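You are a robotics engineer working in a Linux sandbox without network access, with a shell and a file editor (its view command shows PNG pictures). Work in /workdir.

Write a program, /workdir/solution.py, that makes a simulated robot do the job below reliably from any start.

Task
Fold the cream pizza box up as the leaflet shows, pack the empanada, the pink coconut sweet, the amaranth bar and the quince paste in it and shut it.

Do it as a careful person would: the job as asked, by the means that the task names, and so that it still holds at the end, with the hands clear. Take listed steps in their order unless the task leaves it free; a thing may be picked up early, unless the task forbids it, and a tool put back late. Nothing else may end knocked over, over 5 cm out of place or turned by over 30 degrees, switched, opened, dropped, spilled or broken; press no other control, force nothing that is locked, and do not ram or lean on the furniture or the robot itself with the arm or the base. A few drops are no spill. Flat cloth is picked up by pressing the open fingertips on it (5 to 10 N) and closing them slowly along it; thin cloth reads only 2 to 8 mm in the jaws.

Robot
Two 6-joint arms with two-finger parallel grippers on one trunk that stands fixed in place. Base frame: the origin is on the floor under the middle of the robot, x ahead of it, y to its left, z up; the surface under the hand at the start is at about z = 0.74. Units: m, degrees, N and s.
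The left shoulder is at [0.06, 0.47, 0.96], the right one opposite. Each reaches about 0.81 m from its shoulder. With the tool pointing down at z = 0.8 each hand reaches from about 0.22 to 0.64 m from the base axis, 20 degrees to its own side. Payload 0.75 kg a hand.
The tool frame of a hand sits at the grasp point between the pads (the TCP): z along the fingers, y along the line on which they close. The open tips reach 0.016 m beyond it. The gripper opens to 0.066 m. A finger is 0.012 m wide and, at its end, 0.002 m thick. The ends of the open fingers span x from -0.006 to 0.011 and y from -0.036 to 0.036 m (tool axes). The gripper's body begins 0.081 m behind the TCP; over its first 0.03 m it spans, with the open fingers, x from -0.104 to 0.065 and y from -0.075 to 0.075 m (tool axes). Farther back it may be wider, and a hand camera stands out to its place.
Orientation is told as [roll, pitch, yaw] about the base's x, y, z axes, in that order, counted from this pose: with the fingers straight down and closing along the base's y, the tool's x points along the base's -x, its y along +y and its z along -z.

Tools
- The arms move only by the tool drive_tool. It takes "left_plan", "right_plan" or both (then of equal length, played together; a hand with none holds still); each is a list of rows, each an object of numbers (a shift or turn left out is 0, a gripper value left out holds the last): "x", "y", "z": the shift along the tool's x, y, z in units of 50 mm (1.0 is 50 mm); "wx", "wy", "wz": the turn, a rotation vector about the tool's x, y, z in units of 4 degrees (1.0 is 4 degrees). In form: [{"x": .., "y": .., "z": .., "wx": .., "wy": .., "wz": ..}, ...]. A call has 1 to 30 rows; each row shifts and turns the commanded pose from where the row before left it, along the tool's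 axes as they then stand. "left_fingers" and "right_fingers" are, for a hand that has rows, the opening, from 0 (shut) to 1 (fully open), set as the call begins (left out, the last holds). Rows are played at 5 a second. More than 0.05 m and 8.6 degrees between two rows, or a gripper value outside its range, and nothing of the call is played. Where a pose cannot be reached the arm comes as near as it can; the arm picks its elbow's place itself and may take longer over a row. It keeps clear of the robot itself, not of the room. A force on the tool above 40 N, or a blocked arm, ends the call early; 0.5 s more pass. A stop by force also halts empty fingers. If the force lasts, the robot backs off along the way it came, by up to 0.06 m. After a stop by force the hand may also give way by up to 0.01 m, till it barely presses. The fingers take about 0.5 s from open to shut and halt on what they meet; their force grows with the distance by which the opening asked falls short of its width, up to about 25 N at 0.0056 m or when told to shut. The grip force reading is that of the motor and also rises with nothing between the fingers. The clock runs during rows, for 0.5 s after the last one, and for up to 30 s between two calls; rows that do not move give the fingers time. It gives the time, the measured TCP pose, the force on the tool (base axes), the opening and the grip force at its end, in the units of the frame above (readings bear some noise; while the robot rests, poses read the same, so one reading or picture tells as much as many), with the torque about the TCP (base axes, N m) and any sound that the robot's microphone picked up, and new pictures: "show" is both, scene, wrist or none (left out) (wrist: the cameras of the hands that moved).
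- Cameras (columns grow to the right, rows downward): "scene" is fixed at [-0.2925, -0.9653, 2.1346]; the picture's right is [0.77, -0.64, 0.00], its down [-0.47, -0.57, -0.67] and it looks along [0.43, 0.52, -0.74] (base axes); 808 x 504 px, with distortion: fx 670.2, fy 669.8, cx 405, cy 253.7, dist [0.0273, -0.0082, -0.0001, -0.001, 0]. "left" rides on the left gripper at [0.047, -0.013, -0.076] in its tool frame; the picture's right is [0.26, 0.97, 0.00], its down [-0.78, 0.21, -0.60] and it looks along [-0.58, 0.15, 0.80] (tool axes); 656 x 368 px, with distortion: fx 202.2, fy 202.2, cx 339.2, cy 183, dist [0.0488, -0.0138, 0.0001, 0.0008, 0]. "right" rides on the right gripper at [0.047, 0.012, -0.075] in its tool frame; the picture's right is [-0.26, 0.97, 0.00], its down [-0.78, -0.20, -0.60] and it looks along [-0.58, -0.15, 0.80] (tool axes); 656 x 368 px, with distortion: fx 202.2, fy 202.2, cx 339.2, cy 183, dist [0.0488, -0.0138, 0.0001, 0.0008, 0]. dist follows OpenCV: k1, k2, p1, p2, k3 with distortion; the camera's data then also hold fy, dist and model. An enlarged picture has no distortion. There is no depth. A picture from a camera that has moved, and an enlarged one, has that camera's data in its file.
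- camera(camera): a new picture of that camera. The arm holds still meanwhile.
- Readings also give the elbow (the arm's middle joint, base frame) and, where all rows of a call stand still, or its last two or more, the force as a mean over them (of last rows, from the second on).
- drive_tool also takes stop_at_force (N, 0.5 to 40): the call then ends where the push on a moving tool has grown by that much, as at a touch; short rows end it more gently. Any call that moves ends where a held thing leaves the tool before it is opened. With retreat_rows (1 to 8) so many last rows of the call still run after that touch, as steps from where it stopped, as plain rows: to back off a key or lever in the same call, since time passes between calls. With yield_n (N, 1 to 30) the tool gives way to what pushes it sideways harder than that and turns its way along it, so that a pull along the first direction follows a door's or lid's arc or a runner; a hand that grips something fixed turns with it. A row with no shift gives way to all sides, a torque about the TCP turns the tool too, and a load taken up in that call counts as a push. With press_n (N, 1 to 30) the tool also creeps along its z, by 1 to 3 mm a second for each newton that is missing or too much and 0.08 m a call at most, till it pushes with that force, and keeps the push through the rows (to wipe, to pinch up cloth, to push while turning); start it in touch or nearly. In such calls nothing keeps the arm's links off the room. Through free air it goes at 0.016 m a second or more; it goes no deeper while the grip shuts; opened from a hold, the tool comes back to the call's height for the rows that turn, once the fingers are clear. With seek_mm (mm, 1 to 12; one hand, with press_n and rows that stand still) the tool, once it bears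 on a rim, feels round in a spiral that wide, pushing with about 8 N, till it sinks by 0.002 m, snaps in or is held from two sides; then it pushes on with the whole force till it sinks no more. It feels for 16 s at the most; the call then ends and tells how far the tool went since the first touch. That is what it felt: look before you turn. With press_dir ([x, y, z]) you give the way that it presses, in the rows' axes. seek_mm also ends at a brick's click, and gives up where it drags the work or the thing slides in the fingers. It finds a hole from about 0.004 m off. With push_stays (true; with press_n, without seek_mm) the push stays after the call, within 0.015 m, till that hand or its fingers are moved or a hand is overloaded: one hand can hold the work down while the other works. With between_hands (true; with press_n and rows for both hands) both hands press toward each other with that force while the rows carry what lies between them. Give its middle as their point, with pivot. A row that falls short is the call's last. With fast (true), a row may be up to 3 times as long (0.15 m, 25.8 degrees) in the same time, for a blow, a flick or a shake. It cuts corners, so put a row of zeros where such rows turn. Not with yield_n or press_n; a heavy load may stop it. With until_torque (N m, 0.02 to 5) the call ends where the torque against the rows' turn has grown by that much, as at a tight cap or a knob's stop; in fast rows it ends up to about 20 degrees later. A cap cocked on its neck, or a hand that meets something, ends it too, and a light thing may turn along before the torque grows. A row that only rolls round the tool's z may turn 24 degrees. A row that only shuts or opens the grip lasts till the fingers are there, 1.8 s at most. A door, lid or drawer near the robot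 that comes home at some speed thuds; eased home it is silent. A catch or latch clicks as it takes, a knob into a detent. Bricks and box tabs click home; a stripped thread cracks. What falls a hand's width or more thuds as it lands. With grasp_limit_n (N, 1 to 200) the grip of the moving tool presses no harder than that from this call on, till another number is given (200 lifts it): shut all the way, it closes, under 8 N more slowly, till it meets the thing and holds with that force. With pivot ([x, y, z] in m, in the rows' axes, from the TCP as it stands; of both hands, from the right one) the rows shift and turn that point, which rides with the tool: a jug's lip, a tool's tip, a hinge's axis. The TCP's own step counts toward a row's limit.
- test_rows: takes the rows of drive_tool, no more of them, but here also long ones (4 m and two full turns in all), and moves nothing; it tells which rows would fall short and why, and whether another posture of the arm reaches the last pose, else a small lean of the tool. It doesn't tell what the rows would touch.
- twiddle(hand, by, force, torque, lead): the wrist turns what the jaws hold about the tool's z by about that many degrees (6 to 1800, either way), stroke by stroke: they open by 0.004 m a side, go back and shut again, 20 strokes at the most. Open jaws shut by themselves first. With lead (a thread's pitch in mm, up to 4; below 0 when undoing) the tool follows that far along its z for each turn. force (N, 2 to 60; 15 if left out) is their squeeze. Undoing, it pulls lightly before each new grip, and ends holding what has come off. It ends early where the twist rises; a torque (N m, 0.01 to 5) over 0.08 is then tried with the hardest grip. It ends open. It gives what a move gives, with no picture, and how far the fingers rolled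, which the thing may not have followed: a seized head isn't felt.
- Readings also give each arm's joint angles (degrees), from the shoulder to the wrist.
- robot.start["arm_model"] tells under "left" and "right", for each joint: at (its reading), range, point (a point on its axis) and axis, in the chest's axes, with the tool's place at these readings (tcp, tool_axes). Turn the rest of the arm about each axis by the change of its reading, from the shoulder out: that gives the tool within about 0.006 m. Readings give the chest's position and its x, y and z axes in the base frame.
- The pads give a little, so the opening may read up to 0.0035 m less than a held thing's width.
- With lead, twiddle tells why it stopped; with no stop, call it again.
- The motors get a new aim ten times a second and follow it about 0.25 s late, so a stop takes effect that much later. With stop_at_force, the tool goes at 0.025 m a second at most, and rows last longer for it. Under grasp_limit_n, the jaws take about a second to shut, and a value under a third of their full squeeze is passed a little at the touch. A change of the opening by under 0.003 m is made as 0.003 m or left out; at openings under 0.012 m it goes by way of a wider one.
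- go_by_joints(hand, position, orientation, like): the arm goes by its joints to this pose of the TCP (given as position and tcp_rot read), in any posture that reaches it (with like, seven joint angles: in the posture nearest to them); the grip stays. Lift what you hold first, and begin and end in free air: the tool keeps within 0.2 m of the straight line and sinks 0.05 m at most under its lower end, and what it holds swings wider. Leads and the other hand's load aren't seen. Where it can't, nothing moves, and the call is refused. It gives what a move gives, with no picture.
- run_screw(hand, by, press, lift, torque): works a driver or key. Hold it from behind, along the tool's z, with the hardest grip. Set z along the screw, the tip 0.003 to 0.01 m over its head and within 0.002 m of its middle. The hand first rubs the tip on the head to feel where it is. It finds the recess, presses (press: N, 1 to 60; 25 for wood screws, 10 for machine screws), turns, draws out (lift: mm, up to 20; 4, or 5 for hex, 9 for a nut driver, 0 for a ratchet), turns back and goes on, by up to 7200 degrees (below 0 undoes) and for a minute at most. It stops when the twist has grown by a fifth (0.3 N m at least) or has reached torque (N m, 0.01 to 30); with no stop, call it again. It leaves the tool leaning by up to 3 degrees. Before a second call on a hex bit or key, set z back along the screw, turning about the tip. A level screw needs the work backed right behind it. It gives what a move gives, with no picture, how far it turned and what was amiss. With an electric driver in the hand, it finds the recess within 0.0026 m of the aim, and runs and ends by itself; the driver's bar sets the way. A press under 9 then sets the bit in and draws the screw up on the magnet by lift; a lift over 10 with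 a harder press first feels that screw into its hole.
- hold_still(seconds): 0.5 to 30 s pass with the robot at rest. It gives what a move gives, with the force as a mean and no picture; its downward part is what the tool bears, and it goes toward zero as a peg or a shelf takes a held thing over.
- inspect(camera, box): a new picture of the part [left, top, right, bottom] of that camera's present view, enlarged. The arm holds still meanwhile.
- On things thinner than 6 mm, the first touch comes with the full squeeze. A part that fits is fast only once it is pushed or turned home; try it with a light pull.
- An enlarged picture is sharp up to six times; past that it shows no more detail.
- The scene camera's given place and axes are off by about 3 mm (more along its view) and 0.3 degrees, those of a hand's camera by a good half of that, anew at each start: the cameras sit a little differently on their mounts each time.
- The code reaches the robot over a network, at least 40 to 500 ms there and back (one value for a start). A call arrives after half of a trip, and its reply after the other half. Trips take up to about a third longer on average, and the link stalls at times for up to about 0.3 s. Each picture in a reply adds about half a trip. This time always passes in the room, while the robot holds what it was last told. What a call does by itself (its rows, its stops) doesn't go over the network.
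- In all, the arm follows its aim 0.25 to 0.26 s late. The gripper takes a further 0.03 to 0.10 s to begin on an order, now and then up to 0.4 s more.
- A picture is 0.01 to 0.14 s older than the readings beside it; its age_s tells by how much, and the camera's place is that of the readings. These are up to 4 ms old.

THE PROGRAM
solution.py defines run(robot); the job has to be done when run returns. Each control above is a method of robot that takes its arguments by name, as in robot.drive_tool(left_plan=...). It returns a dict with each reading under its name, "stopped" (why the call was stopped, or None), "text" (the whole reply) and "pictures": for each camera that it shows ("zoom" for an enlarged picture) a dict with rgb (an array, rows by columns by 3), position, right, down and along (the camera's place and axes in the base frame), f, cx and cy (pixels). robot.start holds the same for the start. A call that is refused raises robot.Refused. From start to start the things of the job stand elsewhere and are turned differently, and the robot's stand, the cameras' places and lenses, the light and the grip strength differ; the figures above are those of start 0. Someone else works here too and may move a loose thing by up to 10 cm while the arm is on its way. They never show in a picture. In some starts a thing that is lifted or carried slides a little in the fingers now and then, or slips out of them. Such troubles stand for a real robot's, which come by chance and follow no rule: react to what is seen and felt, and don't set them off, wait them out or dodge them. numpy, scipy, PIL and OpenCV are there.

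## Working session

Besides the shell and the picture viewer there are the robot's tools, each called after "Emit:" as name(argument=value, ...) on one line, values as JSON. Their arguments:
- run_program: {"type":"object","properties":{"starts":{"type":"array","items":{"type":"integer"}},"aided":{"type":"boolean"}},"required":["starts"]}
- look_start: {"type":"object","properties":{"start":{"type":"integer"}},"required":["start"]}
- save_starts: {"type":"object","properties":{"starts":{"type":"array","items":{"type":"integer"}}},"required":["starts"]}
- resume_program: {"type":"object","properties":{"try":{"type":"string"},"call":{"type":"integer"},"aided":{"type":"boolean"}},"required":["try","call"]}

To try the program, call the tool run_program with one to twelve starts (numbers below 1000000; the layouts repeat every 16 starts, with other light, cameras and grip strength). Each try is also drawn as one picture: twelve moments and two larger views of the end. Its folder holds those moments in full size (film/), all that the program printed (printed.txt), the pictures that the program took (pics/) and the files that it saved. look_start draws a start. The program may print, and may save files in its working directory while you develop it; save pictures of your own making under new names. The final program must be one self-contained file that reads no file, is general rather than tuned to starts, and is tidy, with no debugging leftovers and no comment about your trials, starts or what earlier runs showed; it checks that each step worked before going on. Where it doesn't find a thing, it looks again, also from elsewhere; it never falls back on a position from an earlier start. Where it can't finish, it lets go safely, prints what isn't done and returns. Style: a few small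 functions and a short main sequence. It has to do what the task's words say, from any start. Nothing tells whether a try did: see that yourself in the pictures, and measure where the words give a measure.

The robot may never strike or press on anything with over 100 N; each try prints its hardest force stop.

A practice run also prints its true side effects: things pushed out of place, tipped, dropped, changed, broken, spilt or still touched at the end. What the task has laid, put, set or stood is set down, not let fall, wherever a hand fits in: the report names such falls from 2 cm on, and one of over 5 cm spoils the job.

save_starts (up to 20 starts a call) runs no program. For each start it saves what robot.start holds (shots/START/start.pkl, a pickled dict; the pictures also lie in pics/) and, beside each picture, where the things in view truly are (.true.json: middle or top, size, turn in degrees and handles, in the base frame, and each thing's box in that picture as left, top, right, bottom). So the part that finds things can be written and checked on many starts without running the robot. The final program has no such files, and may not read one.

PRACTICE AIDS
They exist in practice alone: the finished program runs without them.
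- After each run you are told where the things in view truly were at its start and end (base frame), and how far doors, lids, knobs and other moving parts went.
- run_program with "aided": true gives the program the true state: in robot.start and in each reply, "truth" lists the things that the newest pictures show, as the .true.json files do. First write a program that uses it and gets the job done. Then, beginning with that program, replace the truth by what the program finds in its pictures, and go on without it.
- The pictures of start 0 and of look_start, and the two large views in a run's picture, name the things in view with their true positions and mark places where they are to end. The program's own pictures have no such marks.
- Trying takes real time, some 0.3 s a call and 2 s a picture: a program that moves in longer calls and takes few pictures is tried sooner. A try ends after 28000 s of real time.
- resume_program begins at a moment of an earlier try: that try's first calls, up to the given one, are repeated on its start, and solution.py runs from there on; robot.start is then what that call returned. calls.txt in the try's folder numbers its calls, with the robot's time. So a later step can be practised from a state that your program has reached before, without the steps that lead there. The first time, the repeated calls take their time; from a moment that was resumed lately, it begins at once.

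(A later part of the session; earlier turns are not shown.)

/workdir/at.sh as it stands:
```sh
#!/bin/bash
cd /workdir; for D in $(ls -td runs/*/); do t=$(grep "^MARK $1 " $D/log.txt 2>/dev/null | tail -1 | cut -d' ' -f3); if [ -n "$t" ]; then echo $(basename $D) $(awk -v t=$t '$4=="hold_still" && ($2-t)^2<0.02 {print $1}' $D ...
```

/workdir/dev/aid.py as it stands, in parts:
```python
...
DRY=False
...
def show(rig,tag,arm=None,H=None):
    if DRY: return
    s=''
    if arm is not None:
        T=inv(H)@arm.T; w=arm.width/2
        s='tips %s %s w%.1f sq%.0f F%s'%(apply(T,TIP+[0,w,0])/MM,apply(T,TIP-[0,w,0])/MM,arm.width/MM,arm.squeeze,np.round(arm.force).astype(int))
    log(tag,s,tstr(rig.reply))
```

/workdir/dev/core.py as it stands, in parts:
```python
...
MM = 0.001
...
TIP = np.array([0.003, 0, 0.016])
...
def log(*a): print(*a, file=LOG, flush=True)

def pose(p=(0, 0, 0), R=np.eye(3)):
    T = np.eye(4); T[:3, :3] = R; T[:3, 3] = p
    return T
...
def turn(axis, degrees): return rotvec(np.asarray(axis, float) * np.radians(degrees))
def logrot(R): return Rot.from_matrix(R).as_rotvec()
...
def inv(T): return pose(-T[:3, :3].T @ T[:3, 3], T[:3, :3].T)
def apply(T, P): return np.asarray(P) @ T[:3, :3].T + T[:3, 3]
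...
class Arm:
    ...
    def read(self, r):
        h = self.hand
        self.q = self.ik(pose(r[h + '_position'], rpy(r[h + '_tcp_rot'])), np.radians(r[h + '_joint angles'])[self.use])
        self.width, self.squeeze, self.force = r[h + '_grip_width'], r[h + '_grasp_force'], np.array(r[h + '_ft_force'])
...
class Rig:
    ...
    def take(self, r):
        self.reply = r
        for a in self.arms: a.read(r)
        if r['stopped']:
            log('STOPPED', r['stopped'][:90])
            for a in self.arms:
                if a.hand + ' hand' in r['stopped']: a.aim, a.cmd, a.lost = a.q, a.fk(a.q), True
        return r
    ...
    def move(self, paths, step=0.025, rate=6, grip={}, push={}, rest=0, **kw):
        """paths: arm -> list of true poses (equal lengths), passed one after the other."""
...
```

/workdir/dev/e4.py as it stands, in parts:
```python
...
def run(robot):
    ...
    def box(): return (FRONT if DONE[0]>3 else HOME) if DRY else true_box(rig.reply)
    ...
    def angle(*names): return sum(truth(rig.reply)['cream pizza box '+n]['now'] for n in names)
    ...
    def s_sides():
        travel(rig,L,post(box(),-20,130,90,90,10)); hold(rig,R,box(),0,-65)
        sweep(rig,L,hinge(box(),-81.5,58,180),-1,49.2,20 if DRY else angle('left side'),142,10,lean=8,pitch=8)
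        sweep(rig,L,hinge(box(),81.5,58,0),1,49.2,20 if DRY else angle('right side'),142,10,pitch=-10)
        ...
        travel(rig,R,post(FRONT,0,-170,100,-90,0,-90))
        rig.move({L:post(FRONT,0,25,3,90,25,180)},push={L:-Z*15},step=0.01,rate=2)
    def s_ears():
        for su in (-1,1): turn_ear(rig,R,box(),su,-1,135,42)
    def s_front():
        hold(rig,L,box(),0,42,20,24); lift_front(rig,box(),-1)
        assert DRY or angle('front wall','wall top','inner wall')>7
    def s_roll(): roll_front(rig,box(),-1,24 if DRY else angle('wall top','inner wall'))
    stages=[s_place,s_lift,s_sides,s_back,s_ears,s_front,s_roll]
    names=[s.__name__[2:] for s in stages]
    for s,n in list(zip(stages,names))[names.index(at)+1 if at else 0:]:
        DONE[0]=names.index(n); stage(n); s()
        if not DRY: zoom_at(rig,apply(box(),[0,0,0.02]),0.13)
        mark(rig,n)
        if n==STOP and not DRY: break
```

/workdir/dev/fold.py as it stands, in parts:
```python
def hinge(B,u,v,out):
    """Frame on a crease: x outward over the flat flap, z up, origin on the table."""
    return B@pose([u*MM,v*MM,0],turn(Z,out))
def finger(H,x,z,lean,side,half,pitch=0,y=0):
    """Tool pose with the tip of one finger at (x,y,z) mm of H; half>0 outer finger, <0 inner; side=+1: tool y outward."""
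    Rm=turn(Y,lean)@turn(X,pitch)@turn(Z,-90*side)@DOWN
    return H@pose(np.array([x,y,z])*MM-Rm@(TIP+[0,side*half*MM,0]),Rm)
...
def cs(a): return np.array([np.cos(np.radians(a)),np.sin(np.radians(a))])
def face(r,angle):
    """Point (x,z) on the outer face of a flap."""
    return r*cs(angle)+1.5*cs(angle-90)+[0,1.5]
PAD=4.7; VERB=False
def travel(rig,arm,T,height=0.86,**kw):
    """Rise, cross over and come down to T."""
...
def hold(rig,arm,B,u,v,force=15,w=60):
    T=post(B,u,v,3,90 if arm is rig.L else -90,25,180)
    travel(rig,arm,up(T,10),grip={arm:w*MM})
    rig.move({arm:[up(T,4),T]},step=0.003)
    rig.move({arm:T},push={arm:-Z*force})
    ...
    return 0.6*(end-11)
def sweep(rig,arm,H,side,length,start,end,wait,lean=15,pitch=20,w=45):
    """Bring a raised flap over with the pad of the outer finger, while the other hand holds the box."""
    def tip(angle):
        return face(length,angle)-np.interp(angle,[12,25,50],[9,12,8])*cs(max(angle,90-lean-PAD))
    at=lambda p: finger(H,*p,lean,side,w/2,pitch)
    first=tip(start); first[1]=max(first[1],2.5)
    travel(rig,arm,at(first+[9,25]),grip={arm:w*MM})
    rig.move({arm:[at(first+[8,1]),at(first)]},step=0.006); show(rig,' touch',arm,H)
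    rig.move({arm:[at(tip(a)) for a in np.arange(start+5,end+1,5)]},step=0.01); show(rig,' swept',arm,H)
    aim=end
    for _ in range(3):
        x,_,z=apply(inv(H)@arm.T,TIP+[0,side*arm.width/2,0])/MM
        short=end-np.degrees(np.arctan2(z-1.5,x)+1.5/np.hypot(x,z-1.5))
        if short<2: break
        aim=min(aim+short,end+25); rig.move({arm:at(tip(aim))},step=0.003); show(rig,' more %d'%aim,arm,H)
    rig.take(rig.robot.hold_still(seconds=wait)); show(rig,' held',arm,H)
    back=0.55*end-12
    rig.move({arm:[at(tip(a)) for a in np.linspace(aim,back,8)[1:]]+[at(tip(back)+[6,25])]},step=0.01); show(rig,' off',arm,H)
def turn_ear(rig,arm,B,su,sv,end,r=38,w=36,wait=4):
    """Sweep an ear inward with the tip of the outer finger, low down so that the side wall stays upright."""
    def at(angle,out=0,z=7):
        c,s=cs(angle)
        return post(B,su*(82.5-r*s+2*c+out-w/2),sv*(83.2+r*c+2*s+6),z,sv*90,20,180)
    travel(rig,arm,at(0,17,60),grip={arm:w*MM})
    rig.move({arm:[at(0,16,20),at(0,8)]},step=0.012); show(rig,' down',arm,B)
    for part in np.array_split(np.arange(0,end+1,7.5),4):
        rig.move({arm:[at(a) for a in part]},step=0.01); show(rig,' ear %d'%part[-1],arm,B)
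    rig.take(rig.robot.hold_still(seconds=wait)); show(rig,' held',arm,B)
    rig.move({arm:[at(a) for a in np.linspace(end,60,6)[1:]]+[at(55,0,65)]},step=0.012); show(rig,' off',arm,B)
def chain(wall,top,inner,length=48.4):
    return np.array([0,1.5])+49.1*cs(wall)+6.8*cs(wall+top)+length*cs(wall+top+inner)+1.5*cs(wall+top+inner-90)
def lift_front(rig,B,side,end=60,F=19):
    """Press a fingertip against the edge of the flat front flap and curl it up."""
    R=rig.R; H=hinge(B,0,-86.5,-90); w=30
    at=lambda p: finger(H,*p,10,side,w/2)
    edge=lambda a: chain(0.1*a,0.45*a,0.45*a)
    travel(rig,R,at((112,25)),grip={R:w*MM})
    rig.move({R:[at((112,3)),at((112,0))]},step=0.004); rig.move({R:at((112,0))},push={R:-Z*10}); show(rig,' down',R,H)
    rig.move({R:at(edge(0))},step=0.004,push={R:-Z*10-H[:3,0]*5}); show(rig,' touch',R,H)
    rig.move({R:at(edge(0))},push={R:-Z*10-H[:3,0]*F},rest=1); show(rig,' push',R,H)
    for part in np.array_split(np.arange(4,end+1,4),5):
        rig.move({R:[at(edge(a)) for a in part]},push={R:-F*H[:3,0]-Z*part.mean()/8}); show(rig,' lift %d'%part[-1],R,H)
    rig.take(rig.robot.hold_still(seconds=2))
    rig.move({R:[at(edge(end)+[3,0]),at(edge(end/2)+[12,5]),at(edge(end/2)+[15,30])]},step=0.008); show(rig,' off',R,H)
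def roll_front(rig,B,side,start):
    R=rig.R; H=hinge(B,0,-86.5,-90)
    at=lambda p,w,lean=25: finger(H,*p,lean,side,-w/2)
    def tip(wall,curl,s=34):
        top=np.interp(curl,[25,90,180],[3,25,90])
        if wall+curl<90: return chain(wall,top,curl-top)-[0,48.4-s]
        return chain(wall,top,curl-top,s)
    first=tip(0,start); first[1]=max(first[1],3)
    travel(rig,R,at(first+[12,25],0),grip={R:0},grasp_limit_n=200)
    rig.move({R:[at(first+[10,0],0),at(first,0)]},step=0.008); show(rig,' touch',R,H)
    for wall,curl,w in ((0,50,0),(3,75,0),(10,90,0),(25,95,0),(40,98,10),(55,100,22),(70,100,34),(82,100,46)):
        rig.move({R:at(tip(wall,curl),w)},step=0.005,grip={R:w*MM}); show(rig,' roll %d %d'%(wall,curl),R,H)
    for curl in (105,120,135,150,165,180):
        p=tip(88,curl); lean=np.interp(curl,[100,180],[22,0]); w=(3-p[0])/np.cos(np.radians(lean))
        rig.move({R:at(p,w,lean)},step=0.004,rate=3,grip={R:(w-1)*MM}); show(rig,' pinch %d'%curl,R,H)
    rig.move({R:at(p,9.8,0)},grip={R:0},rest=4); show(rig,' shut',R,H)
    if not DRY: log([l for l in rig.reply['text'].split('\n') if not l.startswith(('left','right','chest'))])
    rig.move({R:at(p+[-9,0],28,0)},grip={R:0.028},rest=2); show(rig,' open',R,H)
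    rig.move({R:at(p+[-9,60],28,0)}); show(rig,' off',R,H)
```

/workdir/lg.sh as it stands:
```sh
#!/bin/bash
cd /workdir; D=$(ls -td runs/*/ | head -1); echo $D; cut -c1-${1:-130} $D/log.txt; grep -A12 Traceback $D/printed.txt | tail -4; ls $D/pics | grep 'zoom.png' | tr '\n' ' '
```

```bash
cd /workdir && ./lg.sh 160
```

```text
runs/029_start1/
== roll
 touch tips [102.1   0.    3.2] [102.1   0.    3.2] w0.0 sq16 F[-9 -8  4] box(405,71,741|-2 t0) 
 roll 0 50 tips [92.4  0.2 21. ] [92.4  0.2 21. ] w0.0 sq17 F[-2 -4 -7] box(405,71,741|-2 t0) WT6 IW39 
 roll 3 75 tips [69.9  0.2 37.7] [69.9  0.2 37.7] w0.0 sq16 F[-10 -11   4] box(405,71,741|-2 t0) FW4 WT12 IW60 
 roll 10 90 tips [53.7  1.2 45.8] [53.7  1.2 45.8] w0.0 sq16 F[-10 -14   3] box(406,71,741|-2 t0) FW12 IW75 
 roll 25 95 tips [38.2  2.8 54.7] [38.2  2.8 54.7] w0.0 sq17 F[ -6 -12   3] box(406,71,741|-2 t0) FW16 IW90 
 roll 40 98 tips [19.6  2.8 62.9] [29.   2.8 58.6] w10.4 sq1 F[ -9 -13   3] box(406,71,741|-2 t0) FW22 WT10 IW95 
 roll 55 100 tips [ 1.7  2.3 63.6] [22.5  2.3 54.2] w22.8 sq1 F[ -9 -14   3] box(406,71,741|-2 t0) IW105 
 roll 70 100 tips [-13.9   2.1  60.5] [17.4  2.2 46.2] w34.4 sq2 F[-10 -15   3] box(406,71,741|-2 t0) FL82 FR82 IW119 
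 roll 82 100 tips [-27.2   2.5  57.1] [15.2  2.5 37.4] w46.8 sq1 F[ -8 -13   5] box(406,71,741|-2 t0) FW17 IW131 
 pinch 105 tips [-33.6   0.3  48.7] [ 3.6  0.1 34.5] w39.8 sq0 F[-10 -13   2] box(406,71,741|-2 t0) FL78 FR78 FW8 WT0 IW67 
 pinch 120 tips [-32.   -0.3  39.7] [ 3.2 -0.4 29.1] w36.8 sq0 F[-11 -14   2] box(406,71,741|-2 t0) 
 pinch 135 tips [-28.7   0.2  31.6] [ 3.3  0.2 24.4] w32.8 sq0 F[-11 -14   2] box(406,71,741|-2 t0) 
 pinch 150 tips [-21.4   0.1  24.8] [ 4.1  0.1 21. ] w25.8 sq0 F[-11 -16   2] box(406,71,741|-2 t0) 
 pinch 165 tips [-15.    0.1  20. ] [ 2.8  0.  18.6] w17.8 sq0 F[-12 -17   2] box(406,71,741|-2 t0) 
 pinch 180 tips [-6.7  0.  16.3] [ 2.9 -0.  16.3] w9.6 sq0 F[-11 -18   3] box(406,71,741|-2 t0) 
 shut tips [-2.9 -0.8 16.3] [-2.9 -0.8 16.3] w0.0 sq17 F[-12 -18   2] box(406,70,741|-2 t0) 
['time: 293.3']
 open tips [-17.2  -1.   15.8] [10.8 -1.  15.9] w28.0 sq0 F[6 8 1] box(406,70,741|-2 t0) 
 off tips [-16.6  -1.1  76.5] [11.4 -1.1 76.5] w28.0 sq0 F[ 0 -1 -6] box(406,70,741|-2 t0) 
MARK roll 297.2 box(406,70,741|-2 t0) SL75 SR73 FL78 FR78 BL73 BR76 FW8 WT0 IW67 BW0 
185_zoom.png 
```

```bash
cd /workdir && python3 - <<'E'
s=open('dev/fold.py').read()
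a=s.index('def sweep('); b=s.index('def turn_ear')
s=s[:a]+'''def carried(H,before,now):
    """H after the slide and turn that the holding hand has made on the table."""
    R=turn(Z,np.degrees(logrot(now[:3,:3]@before[:3,:3].T)[2]))
    p0,p1=apply(before,TIP)*[1,1,0],apply(now,TIP)*[1,1,0]
    return pose(p1-R@p0,R)@H
def sweep(rig,arm,H,side,length,start,end,wait,lean=15,pitch=20,w=45):
    """Bring a raised flap over with the pad of the outer finger, while the other hand holds the box."""
    def tip(angle):
        return face(length,angle)-np.interp(angle,[12,25,50],[9,12,8])*cs(max(angle,90-lean-PAD))
    H0,T0=H,rig.R.T
    at=lambda p: finger(H,*p,lean,side,w/2,pitch)
    first=tip(start); first[1]=max(first[1],2.5)
    travel(rig,arm,at(first+[9,25]),grip={arm:w*MM})
    rig.move({arm:[at(first+[8,1]),at(first)]},step=0.006); show(rig,' touch',arm,H)
    for part in np.array_split(np.arange(start+5,end+1,5),4):
        H=carried(H0,T0,rig.R.T)
        rig.move({arm:[at(tip(a)) for a in part]},step=0.01); show(rig,' swept %d %s'%(part[-1],apply(inv(H0)@H,[0,0,0])/MM),arm,H)
    aim=end
    for _ in range(3):
        H=carried(H0,T0,rig.R.T)
        x,_,z=apply(inv(H)@arm.T,TIP+[0,side*arm.width/2,0])/MM
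        short=end-np.degrees(np.arctan2(z-1.5,x)+1.5/np.hypot(x,z-1.5))
        if short<2: break
        aim=min(aim+short,end+25); rig.move({arm:at(tip(aim))},step=0.003); show(rig,' more %d'%aim,arm,H)
    rig.take(rig.robot.hold_still(seconds=wait)); show(rig,' held',arm,H)
    back=0.55*end-12
    rig.move({arm:[at(tip(a)) for a in np.linspace(aim,back,8)[1:]]+[at(tip(back)+[6,25])]},step=0.01); show(rig,' off',arm,H)
'''+s[b:]
a=s.index('def roll_front')
s=s[:a]+'''def raise_front(rig,B,side):
    """Slide the outer finger under the curled edge and stand the front wall up against the ears."""
    R=rig.R; H=hinge(B,0,-86.5,-90)
    at=lambda p: finger(H,*p,30,side,33)
    arc=lambda a: face(np.interp(a,[30,75],[64,42]),a)
    travel(rig,R,at((116,25)),grip={R:0.066})
    rig.move({R:[at((114,2)),at((90,2)),at((64,3))]},step=0.006); show(rig,' under',R,H)
    rig.move({R:[at(arc(a)) for a in np.arange(8,93,6)]},step=0.008); show(rig,' raise',R,H)
    rig.take(rig.robot.hold_still(seconds=6)); show(rig,' held',R,H)
    rig.move({R:[at(arc(a)) for a in (85,70,55)]+[at((55,35)),at((85,60)),at((115,110))]},step=0.012); show(rig,' off',R,H)
def roll_front(rig,B,side,start):
    R=rig.R; H=hinge(B,0,-86.5,-90)
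    at=lambda p,w,lean=25: finger(H,*p,lean,side,-w/2)
    def tip(wall,curl,s=36):
        top=np.interp(curl,[25,50,100,180],[3,12,15,90])
        return chain(wall,top,curl-top,s)
    wall,curl=start
    travel(rig,R,at(tip(wall,curl)+[30,25],0),grip={R:0},grasp_limit_n=200,height=0.87)
    rig.move({R:at(tip(wall,curl)+[14,-2],0)},step=0.008); show(rig,' touch',R,H)
    for wall,curl,w in ((wall,curl,0),(70,35,0),(82,50,0),(84,70,14),(84,85,30),(84,100,52)):
        rig.move({R:at(tip(wall,curl),w)},step=0.005,grip={R:w*MM}); show(rig,' roll %d %d'%(wall,curl),R,H)
    for curl in (115,130,145,160,170,180):
        wall=np.interp(curl,[130,180],[85,90])
        p=tip(wall,curl,np.interp(curl,[100,160],[36,30])); lean=np.interp(curl,[100,180],[22,0]); w=(face(30,wall)[0]-p[0])/np.cos(np.radians(lean))
        rig.move({R:at(p,w,lean)},step=0.004,rate=3,grip={R:(w-1)*MM}); show(rig,' pinch %d'%curl,R,H)
    rig.move({R:at(p,9.8,0)},grip={R:0},rest=4); show(rig,' shut',R,H)
    if not DRY: log([l for l in rig.reply['text'].split('\\n') if not l.startswith(('left','right','chest'))])
    rig.move({R:at(p+[-9,0],28,0)},grip={R:0.028},rest=2); show(rig,' open',R,H)
    rig.move({R:at(p+[-9,60],28,0)}); show(rig,' off',R,H)
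'''
s=s.replace("def lift_front(rig,B,side,end=60,F=19)","def lift_front(rig,B,side,end=48,F=17)")
s=s.replace("; show(rig,' ear %d'%part[-1],arm,B)","").replace("; show(rig,' down',arm,B)","")
open('dev/fold.py','w').write(s)
s=open('dev/e4.py').read()
s=s.replace("    def s_roll","    def s_raise(): raise_front(rig,box(),-1)\n    def s_roll").replace("s_front,s_roll","s_front,s_raise,s_roll")
s=s.replace("24 if DRY else angle('wall top','inner wall')","(52,24) if DRY else (angle('front wall'),angle('wall top','inner wall'))")
s=s.replace("hold(rig,R,box(),0,-65)","hold(rig,R,box(),0,-65,22)").replace("142,10","153,12").replace("hold(rig,L,box(),0,42,20,24)","hold(rig,L,box(),0,42,24,24)")
open('dev/e4.py','w').write(s)
E
./mk.sh core.py aid.py cal.py fold.py e4.py; python3 dry.py; ./at.sh lift
```

```text
13:11:57
place      
lift       
sides      l platf=14 sweep:275<s_sides:371; apart=28 sweep:285<s_sides:371
back       
ears       
front      
raise      
roll       apart=29 roll_front:339<s_roll:384
023_start1 34
```

Emit:
resume_program(try="023_start1", call=34, aided=true)

```text
start 1: the program crashed; ended at 100 s after 20 calls; force stops 1, the hardest at 40 N; side effects: sweet box is still touched; picture: runs/030_start1/film.png
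truly, at the start (base frame, m): cream pizza box middle [0.428, 0.063, 0.741], turned 1.0 degrees; empanada middle [0.444, -0.359, 0.759], turned -163.0 degrees; cream pizza box inside top [0.428, 0.065, 0.743], turned 1.0 degrees; pink coconut sweet middle [0.413, -0.279, 0.759], turned 107.0 degrees; amaranth bar middle [0.512, -0.249, 0.758], turned -167.0 degrees; quince paste middle [0.542, -0.328, 0.758], turned -159.0 degrees; cream pizza box left side middle [0.322, 0.062, 0.741], turned to 0.0 degrees (shut 90.0, open 0.0); sweets board middle [0.478, -0.303, 0.744], turned 107.0 degrees; cream pizza box left front ear middle [0.323, -0.05, 0.741], turned to -0.0 degrees (shut 90.0, open 0.0); cream pizza box front wall middle [0.429, -0.048, 0.741], turned to -0.0 degrees (shut 90.0, open 0.0); cream pizza box wall top middle [0.429, -0.076, 0.741], turned to -0.0 degrees (shut 90.0, open 0.0); cream pizza box left back ear middle [0.321, 0.173, 0.741], turned to 0.0 degrees (shut 90.0, open 0.0); cream pizza box back wall middle [0.427, 0.175, 0.741], turned to -0.0 degrees (shut 90.0, open 0.0); cream pizza box inner wall middle [0.43, -0.103, 0.741], turned to 0.0 degrees (shut 90.0, open 0.0); cream pizza box right side middle [0.534, 0.065, 0.741], turned to 0.0 degrees (shut 90.0, open 0.0); cream pizza box right front ear middle [0.535, -0.048, 0.741], turned to -0.0 degrees (shut 90.0, open 0.0)
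truly, at the end (base frame, m): cream pizza box middle [0.422, 0.101, 0.742], turned -5.0 degrees; cream pizza box inside top [0.423, 0.103, 0.743], turned -5.0 degrees; pink coconut sweet middle [0.413, -0.279, 0.759], turned 107.0 degrees; amaranth bar middle [0.512, -0.249, 0.758], turned -167.0 degrees; quince paste middle [0.542, -0.328, 0.758], turned -159.0 degrees; cream pizza box front wall middle [0.413, -0.009, 0.742], turned to 0.2 degrees (shut 90.0, open 0.0); cream pizza box wall top middle [0.41, -0.037, 0.742], turned to -0.0 degrees (shut 90.0, open 0.0); cream pizza box left front ear middle [0.318, 0.001, 0.766], turned to -29.4 degrees (shut 90.0, open 0.0); cream pizza box left side middle [0.342, 0.108, 0.766], turned to 91.5 degrees (shut 90.0, open 0.0); cream pizza box inner wall middle [0.408, -0.065, 0.742], turned to -0.0 degrees (shut 90.0, open 0.0); cream pizza box left back ear middle [0.338, 0.216, 0.766], turned to -29.4 degrees (shut 90.0, open 0.0); cream pizza box right front ear middle [0.518, -0.02, 0.746], turned to 0.0 degrees (shut 90.0, open 0.0); cream pizza box right side middle [0.528, 0.092, 0.746], turned to 11.5 degrees (shut 90.0, open 0.0); cream pizza box back wall middle [0.432, 0.212, 0.741], turned to -0.0 degrees (shut 90.0, open 0.0); cream pizza box left lid wing middle [0.346, 0.329, 0.742], turned to 0.0 degrees (shut 90.0, open 0.0); cream pizza box right back ear middle [0.537, 0.202, 0.746], turned to 0.0 degrees (shut 90.0, open 0.0)
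truly, parts that move: cream pizza box left side turns from 90 (shut) to 0 (open) degrees: 0 at the start, 0 to 153.4 on the way, 91.5 at the end; cream pizza box left front ear turns from 90 (shut) to 0 (open) degrees: -0 at the start, -54.5 to -0 on the way, -29.4 at the end; cream pizza box front wall turns from 90 (shut) to 0 (open) degrees: -0 at the start, -0 to 0.5 on the way, 0.2 at the end; cream pizza box wall top turns from 90 (shut) to 0 (open) degrees: -0 at the start, -0 to -0 on the way, -0 at the end; cream pizza box left back ear turns from 90 (shut) to 0 (open) degrees: 0 at the start, -54.5 to 0 on the way, -29.4 at the end; cream pizza box back wall turns from 90 (shut) to 0 (open) degrees: -0 at the start, -0.6 to 0.1 on the way, -0 at the end; cream pizza box inner wall turns from 90 (shut) to 0 (open) degrees: 0 at the start, 0 to 0 on the way, -0 at the end; cream pizza box right side turns from 90 (shut) to 0 (open) degrees: 0 at the start, 0 to 34.6 on the way, 11.5 at the end
Traceback (most recent call last):
  File "solution.py", line 388, in run
    DONE[0]=names.index(n); stage(n); s()
                                      ~^^
  File "solution.py", line 372, in s_sides
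    sweep(rig,L,hinge(box(),81.5,58,0),1,49.2,20 if DRY else angle('right side'),153,12,pitch=-10)
    ~~~~~^^^^^^^^^^^^^^^^^^^^^^^^^^^^^^^^^^^^^^^^^^^^^^^^^^^^^^^^^^^^^^^^^^^^^^^^^^^^^^^^^^^^^^^^^
  File "solution.py", line 274, in sweep
    travel(rig,arm,at(first+[9,25]),grip={arm:w*MM})
    ~~~~~~^^^^^^^^^^^^^^^^^^^^^^^^^^^^^^^^^^^^^^^^^^
  File "solution.py", line 217, in travel
    rig.move({arm:[arm.true(qa+(qb-qa)*(i+1)/n) for i in range(n)]+[T]},step=0.03,rate=7,**kw)
    ~~~~~~~~^^^^^^^^^^^^^^^^^^^^^^^^^^^^^^^^^^^^^^^^^^^^^^^^^^^^^^^^^^^^^^^^^^^^^^^^^^^^^^^^^^
  File "solution.py", line 130, in move
    if gap(a.true(q), T)[0] > 1e-3: raise RuntimeError(f'{a.hand} out of reach {T[:3,3]*1000} {np.degrees(q)}')
                                    ^^^^^^^^^^^^^^^^^^^^^^^^^^^^^^^^^^^^^^^^^^^^^^^^^^^^^^^^^^^^^^^^^^^^^^^^^^^
RuntimeError: left out of reach [544.6 149.1 813.2] [ 27.6  69.8   1.7  18.5 112.  -59.9]
```

```bash
cd /workdir && ./lg.sh 160
```

```text
runs/030_start1/
== sides
 touch tips [ 2.  -0.3  9.9] [47.7 -0.5  3.5] w46.2 sq0 F[-7  9  3] box(405,111,741|1 t0) 
 swept 47 [0.2 0.1 0. ] tips [-6.4 -1.4 30. ] [38.  -1.6 24.5] w44.8 sq2 F[ -7   0 -12] box(406,111,742|1 t0) SL37 
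 swept 82 [-0.7 -0.3  0. ] tips [-32.8  -1.1  46.9] [11.6 -1.4 41. ] w44.8 sq2 F[-12  10   3] box(407,111,741|0 t0) SL75 
 swept 117 [-0.7  0.1  0. ] tips [-58.6   0.   45.5] [-14.6   0.   39.5] w44.4 sq1 F[-12   8   5] box(407,111,741|0 t0) SL111 
 swept 152 [-0.7  0.1  0. ] tips [-77.8   0.9  33.7] [-32.7   0.6  27.4] w45.6 sq4 F[-19  14  18] box(407,110,741|0 t0) SL142 FL-17 BL-13 
STOPPED stopped in row 3 (left hand): the force on the tool passed its limit at 40 N (the readings
 more 162 tips [-79.    0.5  32.2] [-34.6   0.   26.2] w44.8 sq2 F[-1  0  5] box(408,110,741|-1 t0) SL144 FL-22 BL-22 
 more 169 tips [-90.3   2.6  33.7] [-44.3   2.4  26.1] w46.6 sq2 F[-14  13  19] box(415,105,741|-3 t0) FL-23 BL-23 
 more 171 tips [-90.1   1.4  31.1] [-44.3   1.2  23.7] w46.4 sq2 F[-15  15  18] box(416,104,741|-4 t0) SL149 FL-36 BL-36 
 held tips [-91.9   2.6  28.8] [-46.7   2.4  21.4] w45.8 sq1 F[-6  8 10] box(416,103,741|-5 t0) SL153 FL-54 BL-54 
 off tips [-27.3   1.3  79. ] [17.7  1.4 71.8] w45.6 sq0 F[ 7 -8 -6] box(422,101,742|-5 t0) SL92 FL-29 BL-29 
    sweep(rig,L,hinge(box(),81.5,58,0),1,49.2,20 if DRY else angle('right side'),153,12,pitch=-10)
    ~~~~~^^^^^^^^^^^^^^^^^^^^^^^^^^^^^^^^^^^^^^^^^^^^^^^^^^^^^^^^^^^^^^^^^^^^^^^^^^^^^^^^^^^^^^^^^
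  File "solution.py", line 274, in sweep
    travel(rig,arm,at(first+[9,25]),grip={arm:w*MM})ls: cannot access 'runs/030_start1//pics': No such file or directory
```

```bash
cd /workdir && sed -i 's/153,12/140,10/g' dev/e4.py && ./mk.sh core.py aid.py cal.py fold.py e4.py; ./at.sh raise
```

```text
13:14:36
028_start1 137
```

Emit:
resume_program(try="028_start1", call=137, aided=true)

```text
start 1: the program ran to its end; ended at 323 s after 20 calls; force stops 0; side effects: sweet box is still touched; sweet box inner is still touched; picture: runs/031_start1/film.png
truly, at the start (base frame, m): cream pizza box middle [0.428, 0.063, 0.741], turned 1.0 degrees; empanada middle [0.444, -0.359, 0.759], turned -163.0 degrees; cream pizza box inside top [0.428, 0.065, 0.743], turned 1.0 degrees; pink coconut sweet middle [0.413, -0.279, 0.759], turned 107.0 degrees; amaranth bar middle [0.512, -0.249, 0.758], turned -167.0 degrees; quince paste middle [0.542, -0.328, 0.758], turned -159.0 degrees; cream pizza box left side middle [0.322, 0.062, 0.741], turned to 0.0 degrees (shut 90.0, open 0.0); sweets board middle [0.478, -0.303, 0.744], turned 107.0 degrees; cream pizza box left front ear middle [0.323, -0.05, 0.741], turned to -0.0 degrees (shut 90.0, open 0.0); cream pizza box front wall middle [0.429, -0.048, 0.741], turned to -0.0 degrees (shut 90.0, open 0.0); cream pizza box wall top middle [0.429, -0.076, 0.741], turned to -0.0 degrees (shut 90.0, open 0.0); cream pizza box left back ear middle [0.321, 0.173, 0.741], turned to 0.0 degrees (shut 90.0, open 0.0); cream pizza box back wall middle [0.427, 0.175, 0.741], turned to -0.0 degrees (shut 90.0, open 0.0); cream pizza box inner wall middle [0.43, -0.103, 0.741], turned to 0.0 degrees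 (shut 90.0, open 0.0); cream pizza box right side middle [0.534, 0.065, 0.741], turned to 0.0 degrees (shut 90.0, open 0.0); cream pizza box right front ear middle [0.535, -0.048, 0.741], turned to -0.0 degrees (shut 90.0, open 0.0)
truly, at the end (base frame, m): cream pizza box middle [0.406, 0.07, 0.741], turned -2.0 degrees; empanada middle [0.444, -0.359, 0.759], turned -163.0 degrees; cream pizza box inside top [0.406, 0.072, 0.743], turned -2.0 degrees; pink coconut sweet middle [0.413, -0.279, 0.759], turned 107.0 degrees; amaranth bar middle [0.512, -0.249, 0.758], turned -167.0 degrees; cream pizza box inner wall middle [0.404, -0.005, 0.812], turned to 54.7 degrees (shut 90.0, open 0.0); cream pizza box wall top middle [0.404, -0.024, 0.793], turned to 6.1 degrees (shut 90.0, open 0.0); cream pizza box back wall middle [0.409, 0.182, 0.741], turned to 0.0 degrees (shut 90.0, open 0.0); cream pizza box front wall middle [0.404, -0.02, 0.766], turned to 81.2 degrees (shut 90.0, open 0.0); cream pizza box right back ear middle [0.469, 0.159, 0.771], turned to 75.5 degrees (shut 90.0, open 0.0); cream pizza box left back ear middle [0.349, 0.163, 0.77], turned to 73.3 degrees (shut 90.0, open 0.0); cream pizza box right front ear middle [0.462, -0.016, 0.771], turned to 87.3 degrees (shut 90.0, open 0.0); cream pizza box left front ear middle [0.347, -0.012, 0.771], turned to 87.6 degrees (shut 90.0, open 0.0); cream pizza box right side middle [0.493, 0.068, 0.766], turned to 78.3 degrees (shut 90.0, open 0.0); cream pizza box left side middle [0.321, 0.073, 0.766], turned to 80.4 degrees (shut 90.0, open 0.0); cream pizza box lid middle [0.412, 0.288, 0.742], turned to -0.0 degrees (shut 90.0, open 0.0)
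truly, parts that move: cream pizza box left side turns from 90 (shut) to 0 (open) degrees: 0 at the start, 0 to 80.5 on the way, 80.4 at the end; cream pizza box left front ear turns from 90 (shut) to 0 (open) degrees: -0 at the start, -0 to 111.1 on the way, 87.6 at the end; cream pizza box front wall turns from 90 (shut) to 0 (open) degrees: -0 at the start, -0 to 95.6 on the way, 81.2 at the end; cream pizza box wall top turns from 90 (shut) to 0 (open) degrees: -0 at the start, -0.5 to 15.5 on the way, 6.1 at the end; cream pizza box left back ear turns from 90 (shut) to 0 (open) degrees: 0 at the start, 0 to 73.3 on the way, 73.3 at the end; cream pizza box back wall turns from 90 (shut) to 0 (open) degrees: -0 at the start, -0 to -0 on the way, 0 at the end; cream pizza box inner wall turns from 90 (shut) to 0 (open) degrees: 0 at the start, 0 to 79.4 on the way, 54.7 at the end; cream pizza box right side turns from 90 (shut) to 0 (open) degrees: 0 at the start, 0 to 80.6 on the way, 78.3 at the end
```

```bash
cd /workdir && ./lg.sh 160
```

```text
runs/031_start1/
== roll
 touch tips [55.2  0.1 79.4] [55.2  0.1 79.4] w0.0 sq17 F[-8 -8  3] box(406,70,741|-2 t0) 
 roll 53 25 tips [41.6  1.4 80.3] [41.6  1.4 80.3] w0.0 sq17 F[ -8 -10   1] box(406,70,741|-2 t0) FW56 
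 roll 70 35 tips [11.8  1.3 87.2] [11.8  1.3 87.2] w0.0 sq17 F[-10 -12   2] box(406,70,741|-2 t0) FL84 FR84 FW76 
 roll 82 50 tips [-14.1   1.7  83. ] [-14.1   1.7  83. ] w0.0 sq17 F[-10 -14   2] box(406,70,741|-2 t0) FL94 FR94 FW92 WT3 IW29 
 roll 84 70 tips [-28.7   1.9  77.9] [-15.8   2.   71.8] w14.2 sq1 F[ -9 -11   6] box(406,70,741|-2 t0) FL99 FR100 WT9 IW45 
 roll 84 85 tips [-35.6   1.9  75. ] [-9.3  1.8 62.2] w29.2 sq0 F[ 4  6 13] box(406,70,741|-2 t0) FL104 FR104 FW94 WT10 IW49 
 roll 84 100 tips [-42.7   1.2  69. ] [ 5.7  0.9 44.6] w54.2 sq4 F[ 7 13 12] box(406,70,741|-2 t0) SL74 SR74 FL102 FW92 IW64 
 pinch 115 tips [-35.3   1.7  63.3] [-0.6  1.9 51.1] w36.8 sq2 F[-14 -20  16] box(406,70,741|-2 t0) SR76 FL106 FR106 FW94 IW66 
 pinch 130 tips [-35.5   1.8  61.3] [-1.   2.  51.7] w35.8 sq10 F[-15 -21  20] box(406,70,741|-2 t0) SL76 IW69 
 pinch 145 tips [-35.2   1.9  59.6] [-0.7  2.  52.4] w35.2 sq20 F[-18 -24  23] box(406,70,741|-2 t0) FL107 IW73 
 pinch 160 tips [-35.1   1.9  58.5] [-1.2  2.1 53.7] w34.2 sq18 F[-17 -22  23] box(406,70,741|-2 t0) SR78 IW76 
 pinch 170 tips [-35.1   2.   58.2] [-1.4  2.2 54.8] w33.8 sq17 F[-17 -22  24] box(406,70,741|-2 t0) SL78 FR108 
 pinch 180 tips [-34.6   2.1  57.6] [-1.4  2.1 55.5] w33.2 sq22 F[-15 -20  24] box(406,70,741|-2 t0) IW78 
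 shut tips [-27.8   2.7  56.4] [-1.4  2.6 55.2] w26.4 sq22 F[-10 -12  28] box(406,70,741|-2 t0) SL80 SR80 WT12 IW79 
['time: 318.0']
 open tips [-30.    3.7  55.5] [-0.9  3.9 54.1] w29.2 sq2 F[-4 -1 24] box(406,71,741|-2 t0) FL109 WT16 IW78 
 off tips [-17.6   0.7  79.8] [10.4  0.7 79.8] w28.0 sq0 F[ 7  8 -6] box(406,70,741|-2 t0) FL88 FR88 FW83 WT6 IW55 
MARK roll 322.6 box(406,70,741|-2 t0) SL80 SR78 FL88 FR87 BL73 BR76 FW81 WT6 IW55 BW0 
197_zoom.png 
```

```bash
cd /workdir && python3 - <<'E'
s=open('dev/fold.py').read()
a=s.index("    for wall,curl,w in ((wall,curl,0)"); b=s.index("    rig.move({R:at(p,9.8,0)}")
s=s[:a]+'''    for wall,curl,w in ((wall,curl,0),(72,30,14),(78,42,34),(78,58,56),(76,75,56),(75,90,56)):
        rig.move({R:at(tip(wall,curl),w)},step=0.005,grip={R:w*MM}); show(rig,' roll %d %d'%(wall,curl),R,H)
    for wall,curl in ((75,105),(78,120),(81,135),(84,150),(87,160),(89,170),(90,180)):
        p=tip(wall,curl,np.interp(curl,[100,160],[36,32])); lean=min(27,0.7*(270-wall-curl)); w=(face(36,wall)[0]-p[0])/np.cos(np.radians(lean))
        rig.move({R:at(p,w,lean)},step=0.004,rate=3,grip={R:(w-1)*MM}); show(rig,' pinch %d %d (%d %d)'%(wall,curl,*p),R,H)
'''+s[b:]
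open('dev/fold.py','w').write(s)
E
./mk.sh core.py aid.py cal.py fold.py e4.py
```

```text
13:17:57
```

Emit:
resume_program(try="028_start1", call=137, aided=true)

```text
start 1: the program ran to its end; ended at 319 s after 21 calls; force stops 1, the hardest at 40 N; side effects: sweet box inner is still touched; picture: runs/032_start1/film.png
truly, at the start (base frame, m): cream pizza box middle [0.428, 0.063, 0.741], turned 1.0 degrees; empanada middle [0.444, -0.359, 0.759], turned -163.0 degrees; cream pizza box inside top [0.428, 0.065, 0.743], turned 1.0 degrees; pink coconut sweet middle [0.413, -0.279, 0.759], turned 107.0 degrees; amaranth bar middle [0.512, -0.249, 0.758], turned -167.0 degrees; quince paste middle [0.542, -0.328, 0.758], turned -159.0 degrees; cream pizza box left side middle [0.322, 0.062, 0.741], turned to 0.0 degrees (shut 90.0, open 0.0); sweets board middle [0.478, -0.303, 0.744], turned 107.0 degrees; cream pizza box left front ear middle [0.323, -0.05, 0.741], turned to -0.0 degrees (shut 90.0, open 0.0); cream pizza box front wall middle [0.429, -0.048, 0.741], turned to -0.0 degrees (shut 90.0, open 0.0); cream pizza box wall top middle [0.429, -0.076, 0.741], turned to -0.0 degrees (shut 90.0, open 0.0); cream pizza box left back ear middle [0.321, 0.173, 0.741], turned to 0.0 degrees (shut 90.0, open 0.0); cream pizza box back wall middle [0.427, 0.175, 0.741], turned to -0.0 degrees (shut 90.0, open 0.0); cream pizza box inner wall middle [0.43, -0.103, 0.741], turned to 0.0 degrees (shut 90.0, open 0.0); cream pizza box right side middle [0.534, 0.065, 0.741], turned to 0.0 degrees (shut 90.0, open 0.0); cream pizza box right front ear middle [0.535, -0.048, 0.741], turned to -0.0 degrees (shut 90.0, open 0.0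)
truly, at the end (base frame, m): cream pizza box middle [0.407, 0.108, 0.742], turned -2.0 degrees; empanada middle [0.444, -0.359, 0.759], turned -163.0 degrees; cream pizza box inside top [0.407, 0.11, 0.743], turned -2.0 degrees; pink coconut sweet middle [0.413, -0.279, 0.759], turned 107.0 degrees; cream pizza box inner wall middle [0.403, 0.005, 0.814], turned to 39.9 degrees (shut 90.0, open 0.0); cream pizza box wall top middle [0.402, -0.002, 0.788], turned to 6.6 degrees (shut 90.0, open 0.0); cream pizza box right side middle [0.493, 0.105, 0.766], turned to 77.7 degrees (shut 90.0, open 0.0); cream pizza box front wall middle [0.403, 0.01, 0.763], turned to 62.7 degrees (shut 90.0, open 0.0); cream pizza box left side middle [0.32, 0.111, 0.766], turned to 78.3 degrees (shut 90.0, open 0.0); cream pizza box right front ear middle [0.462, 0.019, 0.772], turned to 81.9 degrees (shut 90.0, open 0.0); cream pizza box right back ear middle [0.471, 0.196, 0.771], turned to 75.2 degrees (shut 90.0, open 0.0); cream pizza box back wall middle [0.411, 0.219, 0.742], turned to -0.0 degrees (shut 90.0, open 0.0); cream pizza box left front ear middle [0.345, 0.023, 0.771], turned to 82.1 degrees (shut 90.0, open 0.0); cream pizza box left back ear middle [0.349, 0.201, 0.771], turned to 73.1 degrees (shut 90.0, open 0.0); cream pizza box lid middle [0.415, 0.325, 0.741], turned to 0.0 degrees (shut 90.0, open 0.0); cream pizza box right lid wing middle [0.511, 0.325, 0.742], turned to 0.0 degrees (shut 90.0, open 0.0)
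truly, parts that move: cream pizza box left side turns from 90 (shut) to 0 (open) degrees: 0 at the start, 0 to 78.3 on the way, 78.3 at the end; cream pizza box left front ear turns from 90 (shut) to 0 (open) degrees: -0 at the start, -0 to 107.1 on the way, 82.1 at the end; cream pizza box front wall turns from 90 (shut) to 0 (open) degrees: -0 at the start, -0 to 94.4 on the way, 62.7 at the end; cream pizza box wall top turns from 90 (shut) to 0 (open) degrees: -0 at the start, -0 to 17.7 on the way, 6.6 at the end; cream pizza box left back ear turns from 90 (shut) to 0 (open) degrees: 0 at the start, 0 to 73.3 on the way, 73.1 at the end; cream pizza box back wall turns from 90 (shut) to 0 (open) degrees: -0 at the start, -0 to -0 on the way, -0 at the end; cream pizza box inner wall turns from 90 (shut) to 0 (open) degrees: 0 at the start, 0 to 70.7 on the way, 39.9 at the end; cream pizza box right side turns from 90 (shut) to 0 (open) degrees: 0 at the start, 0 to 78.2 on the way, 77.7 at the end
```

```bash
cd /workdir && ./lg.sh 160
```

```text
runs/032_start1/
== roll
 touch tips [55.7  0.4 79. ] [55.7  0.4 79. ] w0.0 sq17 F[-8 -8  3] box(406,70,741|-2 t0) 
 roll 53 25 tips [41.5  0.9 80.6] [41.5  0.9 80.6] w0.0 sq17 F[ -8 -10   1] box(406,70,741|-2 t0) FW56 
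 roll 72 30 tips [12.1  0.9 88.3] [24.6  0.9 82.5] w13.8 sq0 F[-10 -11   1] box(406,70,741|-2 t0) FL84 FR84 FW76 
 roll 78 42 tips [-5.   1.8 87.9] [25.6  1.8 73.6] w33.8 sq0 F[ -9 -11   4] box(406,70,741|-2 t0) FL87 FR87 FW84 WT4 IW31 
 roll 78 58 tips [-15.3   1.   83.4] [35.3  0.9 59.3] w56.0 sq0 F[1 1 6] box(406,70,741|-2 t0) FL90 FR90 FW88 WT6 IW36 
 roll 76 75 tips [-20.4   1.2  78.4] [30.2  1.3 54.2] w56.0 sq0 F[ -6 -10   6] box(406,70,741|-2 t0) FL95 FR96 FW91 IW41 
 roll 75 90 tips [-25.9   1.1  73.2] [24.6  1.2 48.6] w56.2 sq1 F[ -8 -10   7] box(406,70,741|-2 t0) FL99 FR100 FW93 WT10 IW48 
 pinch 75 105 (-23 57) tips [-28.9   0.9  66.6] [ 4.3  1.2 49. ] w37.6 sq1 F[-8 -9 11] box(406,70,741|-2 t0) SL75 SR74 FL103 FR105 WT13 IW57 
 pinch 78 120 (-25 46) tips [-30.7   1.5  64.2] [ 2.   1.7 46.5] w37.2 sq0 F[-12 -17  19] box(406,70,741|-2 t0) FL106 FR107 WT16 
 pinch 81 135 (-24 36) tips [-31.8   1.8  62.8] [-0.5  2.4 45.8] w35.6 sq2 F[-16 -21  26] box(406,71,741|-1 t0) SR76 FL107 WT18 IW58 
STOPPED stopped in row 2 (right hand): the force on the tool passed its limit at 40 N (the reading
 pinch 84 150 (-20 28) tips [-33.    2.8  62.8] [ 0.4  3.4 44.6] w38.0 sq6 F[2 3 2] box(406,71,741|-1 t0) SL76 WT14 IW65 
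 pinch 87 160 (-17 24) tips [-29.7   6.6  62.1] [-10.3   6.9  55.2] w20.6 sq0 F[-12 -16  18] box(409,81,741|-1 t0) FL101 FR101 IW62 
 pinch 89 170 (-13 20) tips [-29.7   6.4  61.6] [-12.    6.5  58. ] w18.0 sq8 F[-10 -12  16] box(409,81,741|-1 t0) IW65 
 pinch 90 180 (-8 18) tips [-23.3   7.3  60.1] [-13.7   7.3  59.4] w9.6 sq2 F[ -8 -11  16] box(409,82,741|-1 t0) FL104 FR104 WT17 
 shut tips [-18.5   7.5  60.2] [-18.5   7.5  60.2] w0.0 sq16 F[-1  2 18] box(409,82,742|-1 t0) FL97 FR97 FW87 IW71 
['time: 315.1', 'stops so far: 1, the hardest at 40 N']
 open tips [-29.5   7.6  59.1] [-1.9  7.7 57.6] w27.6 sq0 F[-2 -4 16] box(410,85,741|-1 t0) SL78 SR78 FL103 FR104 FW93 IW69 
 off tips [-20.3   2.4  91.3] [ 7.7  2.4 90.8] w28.0 sq0 F[ 0  0 -6] box(407,107,742|-2 t0) FL82 FR82 FW64 WT7 IW40 
MARK roll 319.1 box(407,108,742|-2 t0) SL78 SR78 FL82 FR82 BL73 BR75 FW63 WT7 IW40 BW0 
198_zoom.png 
```

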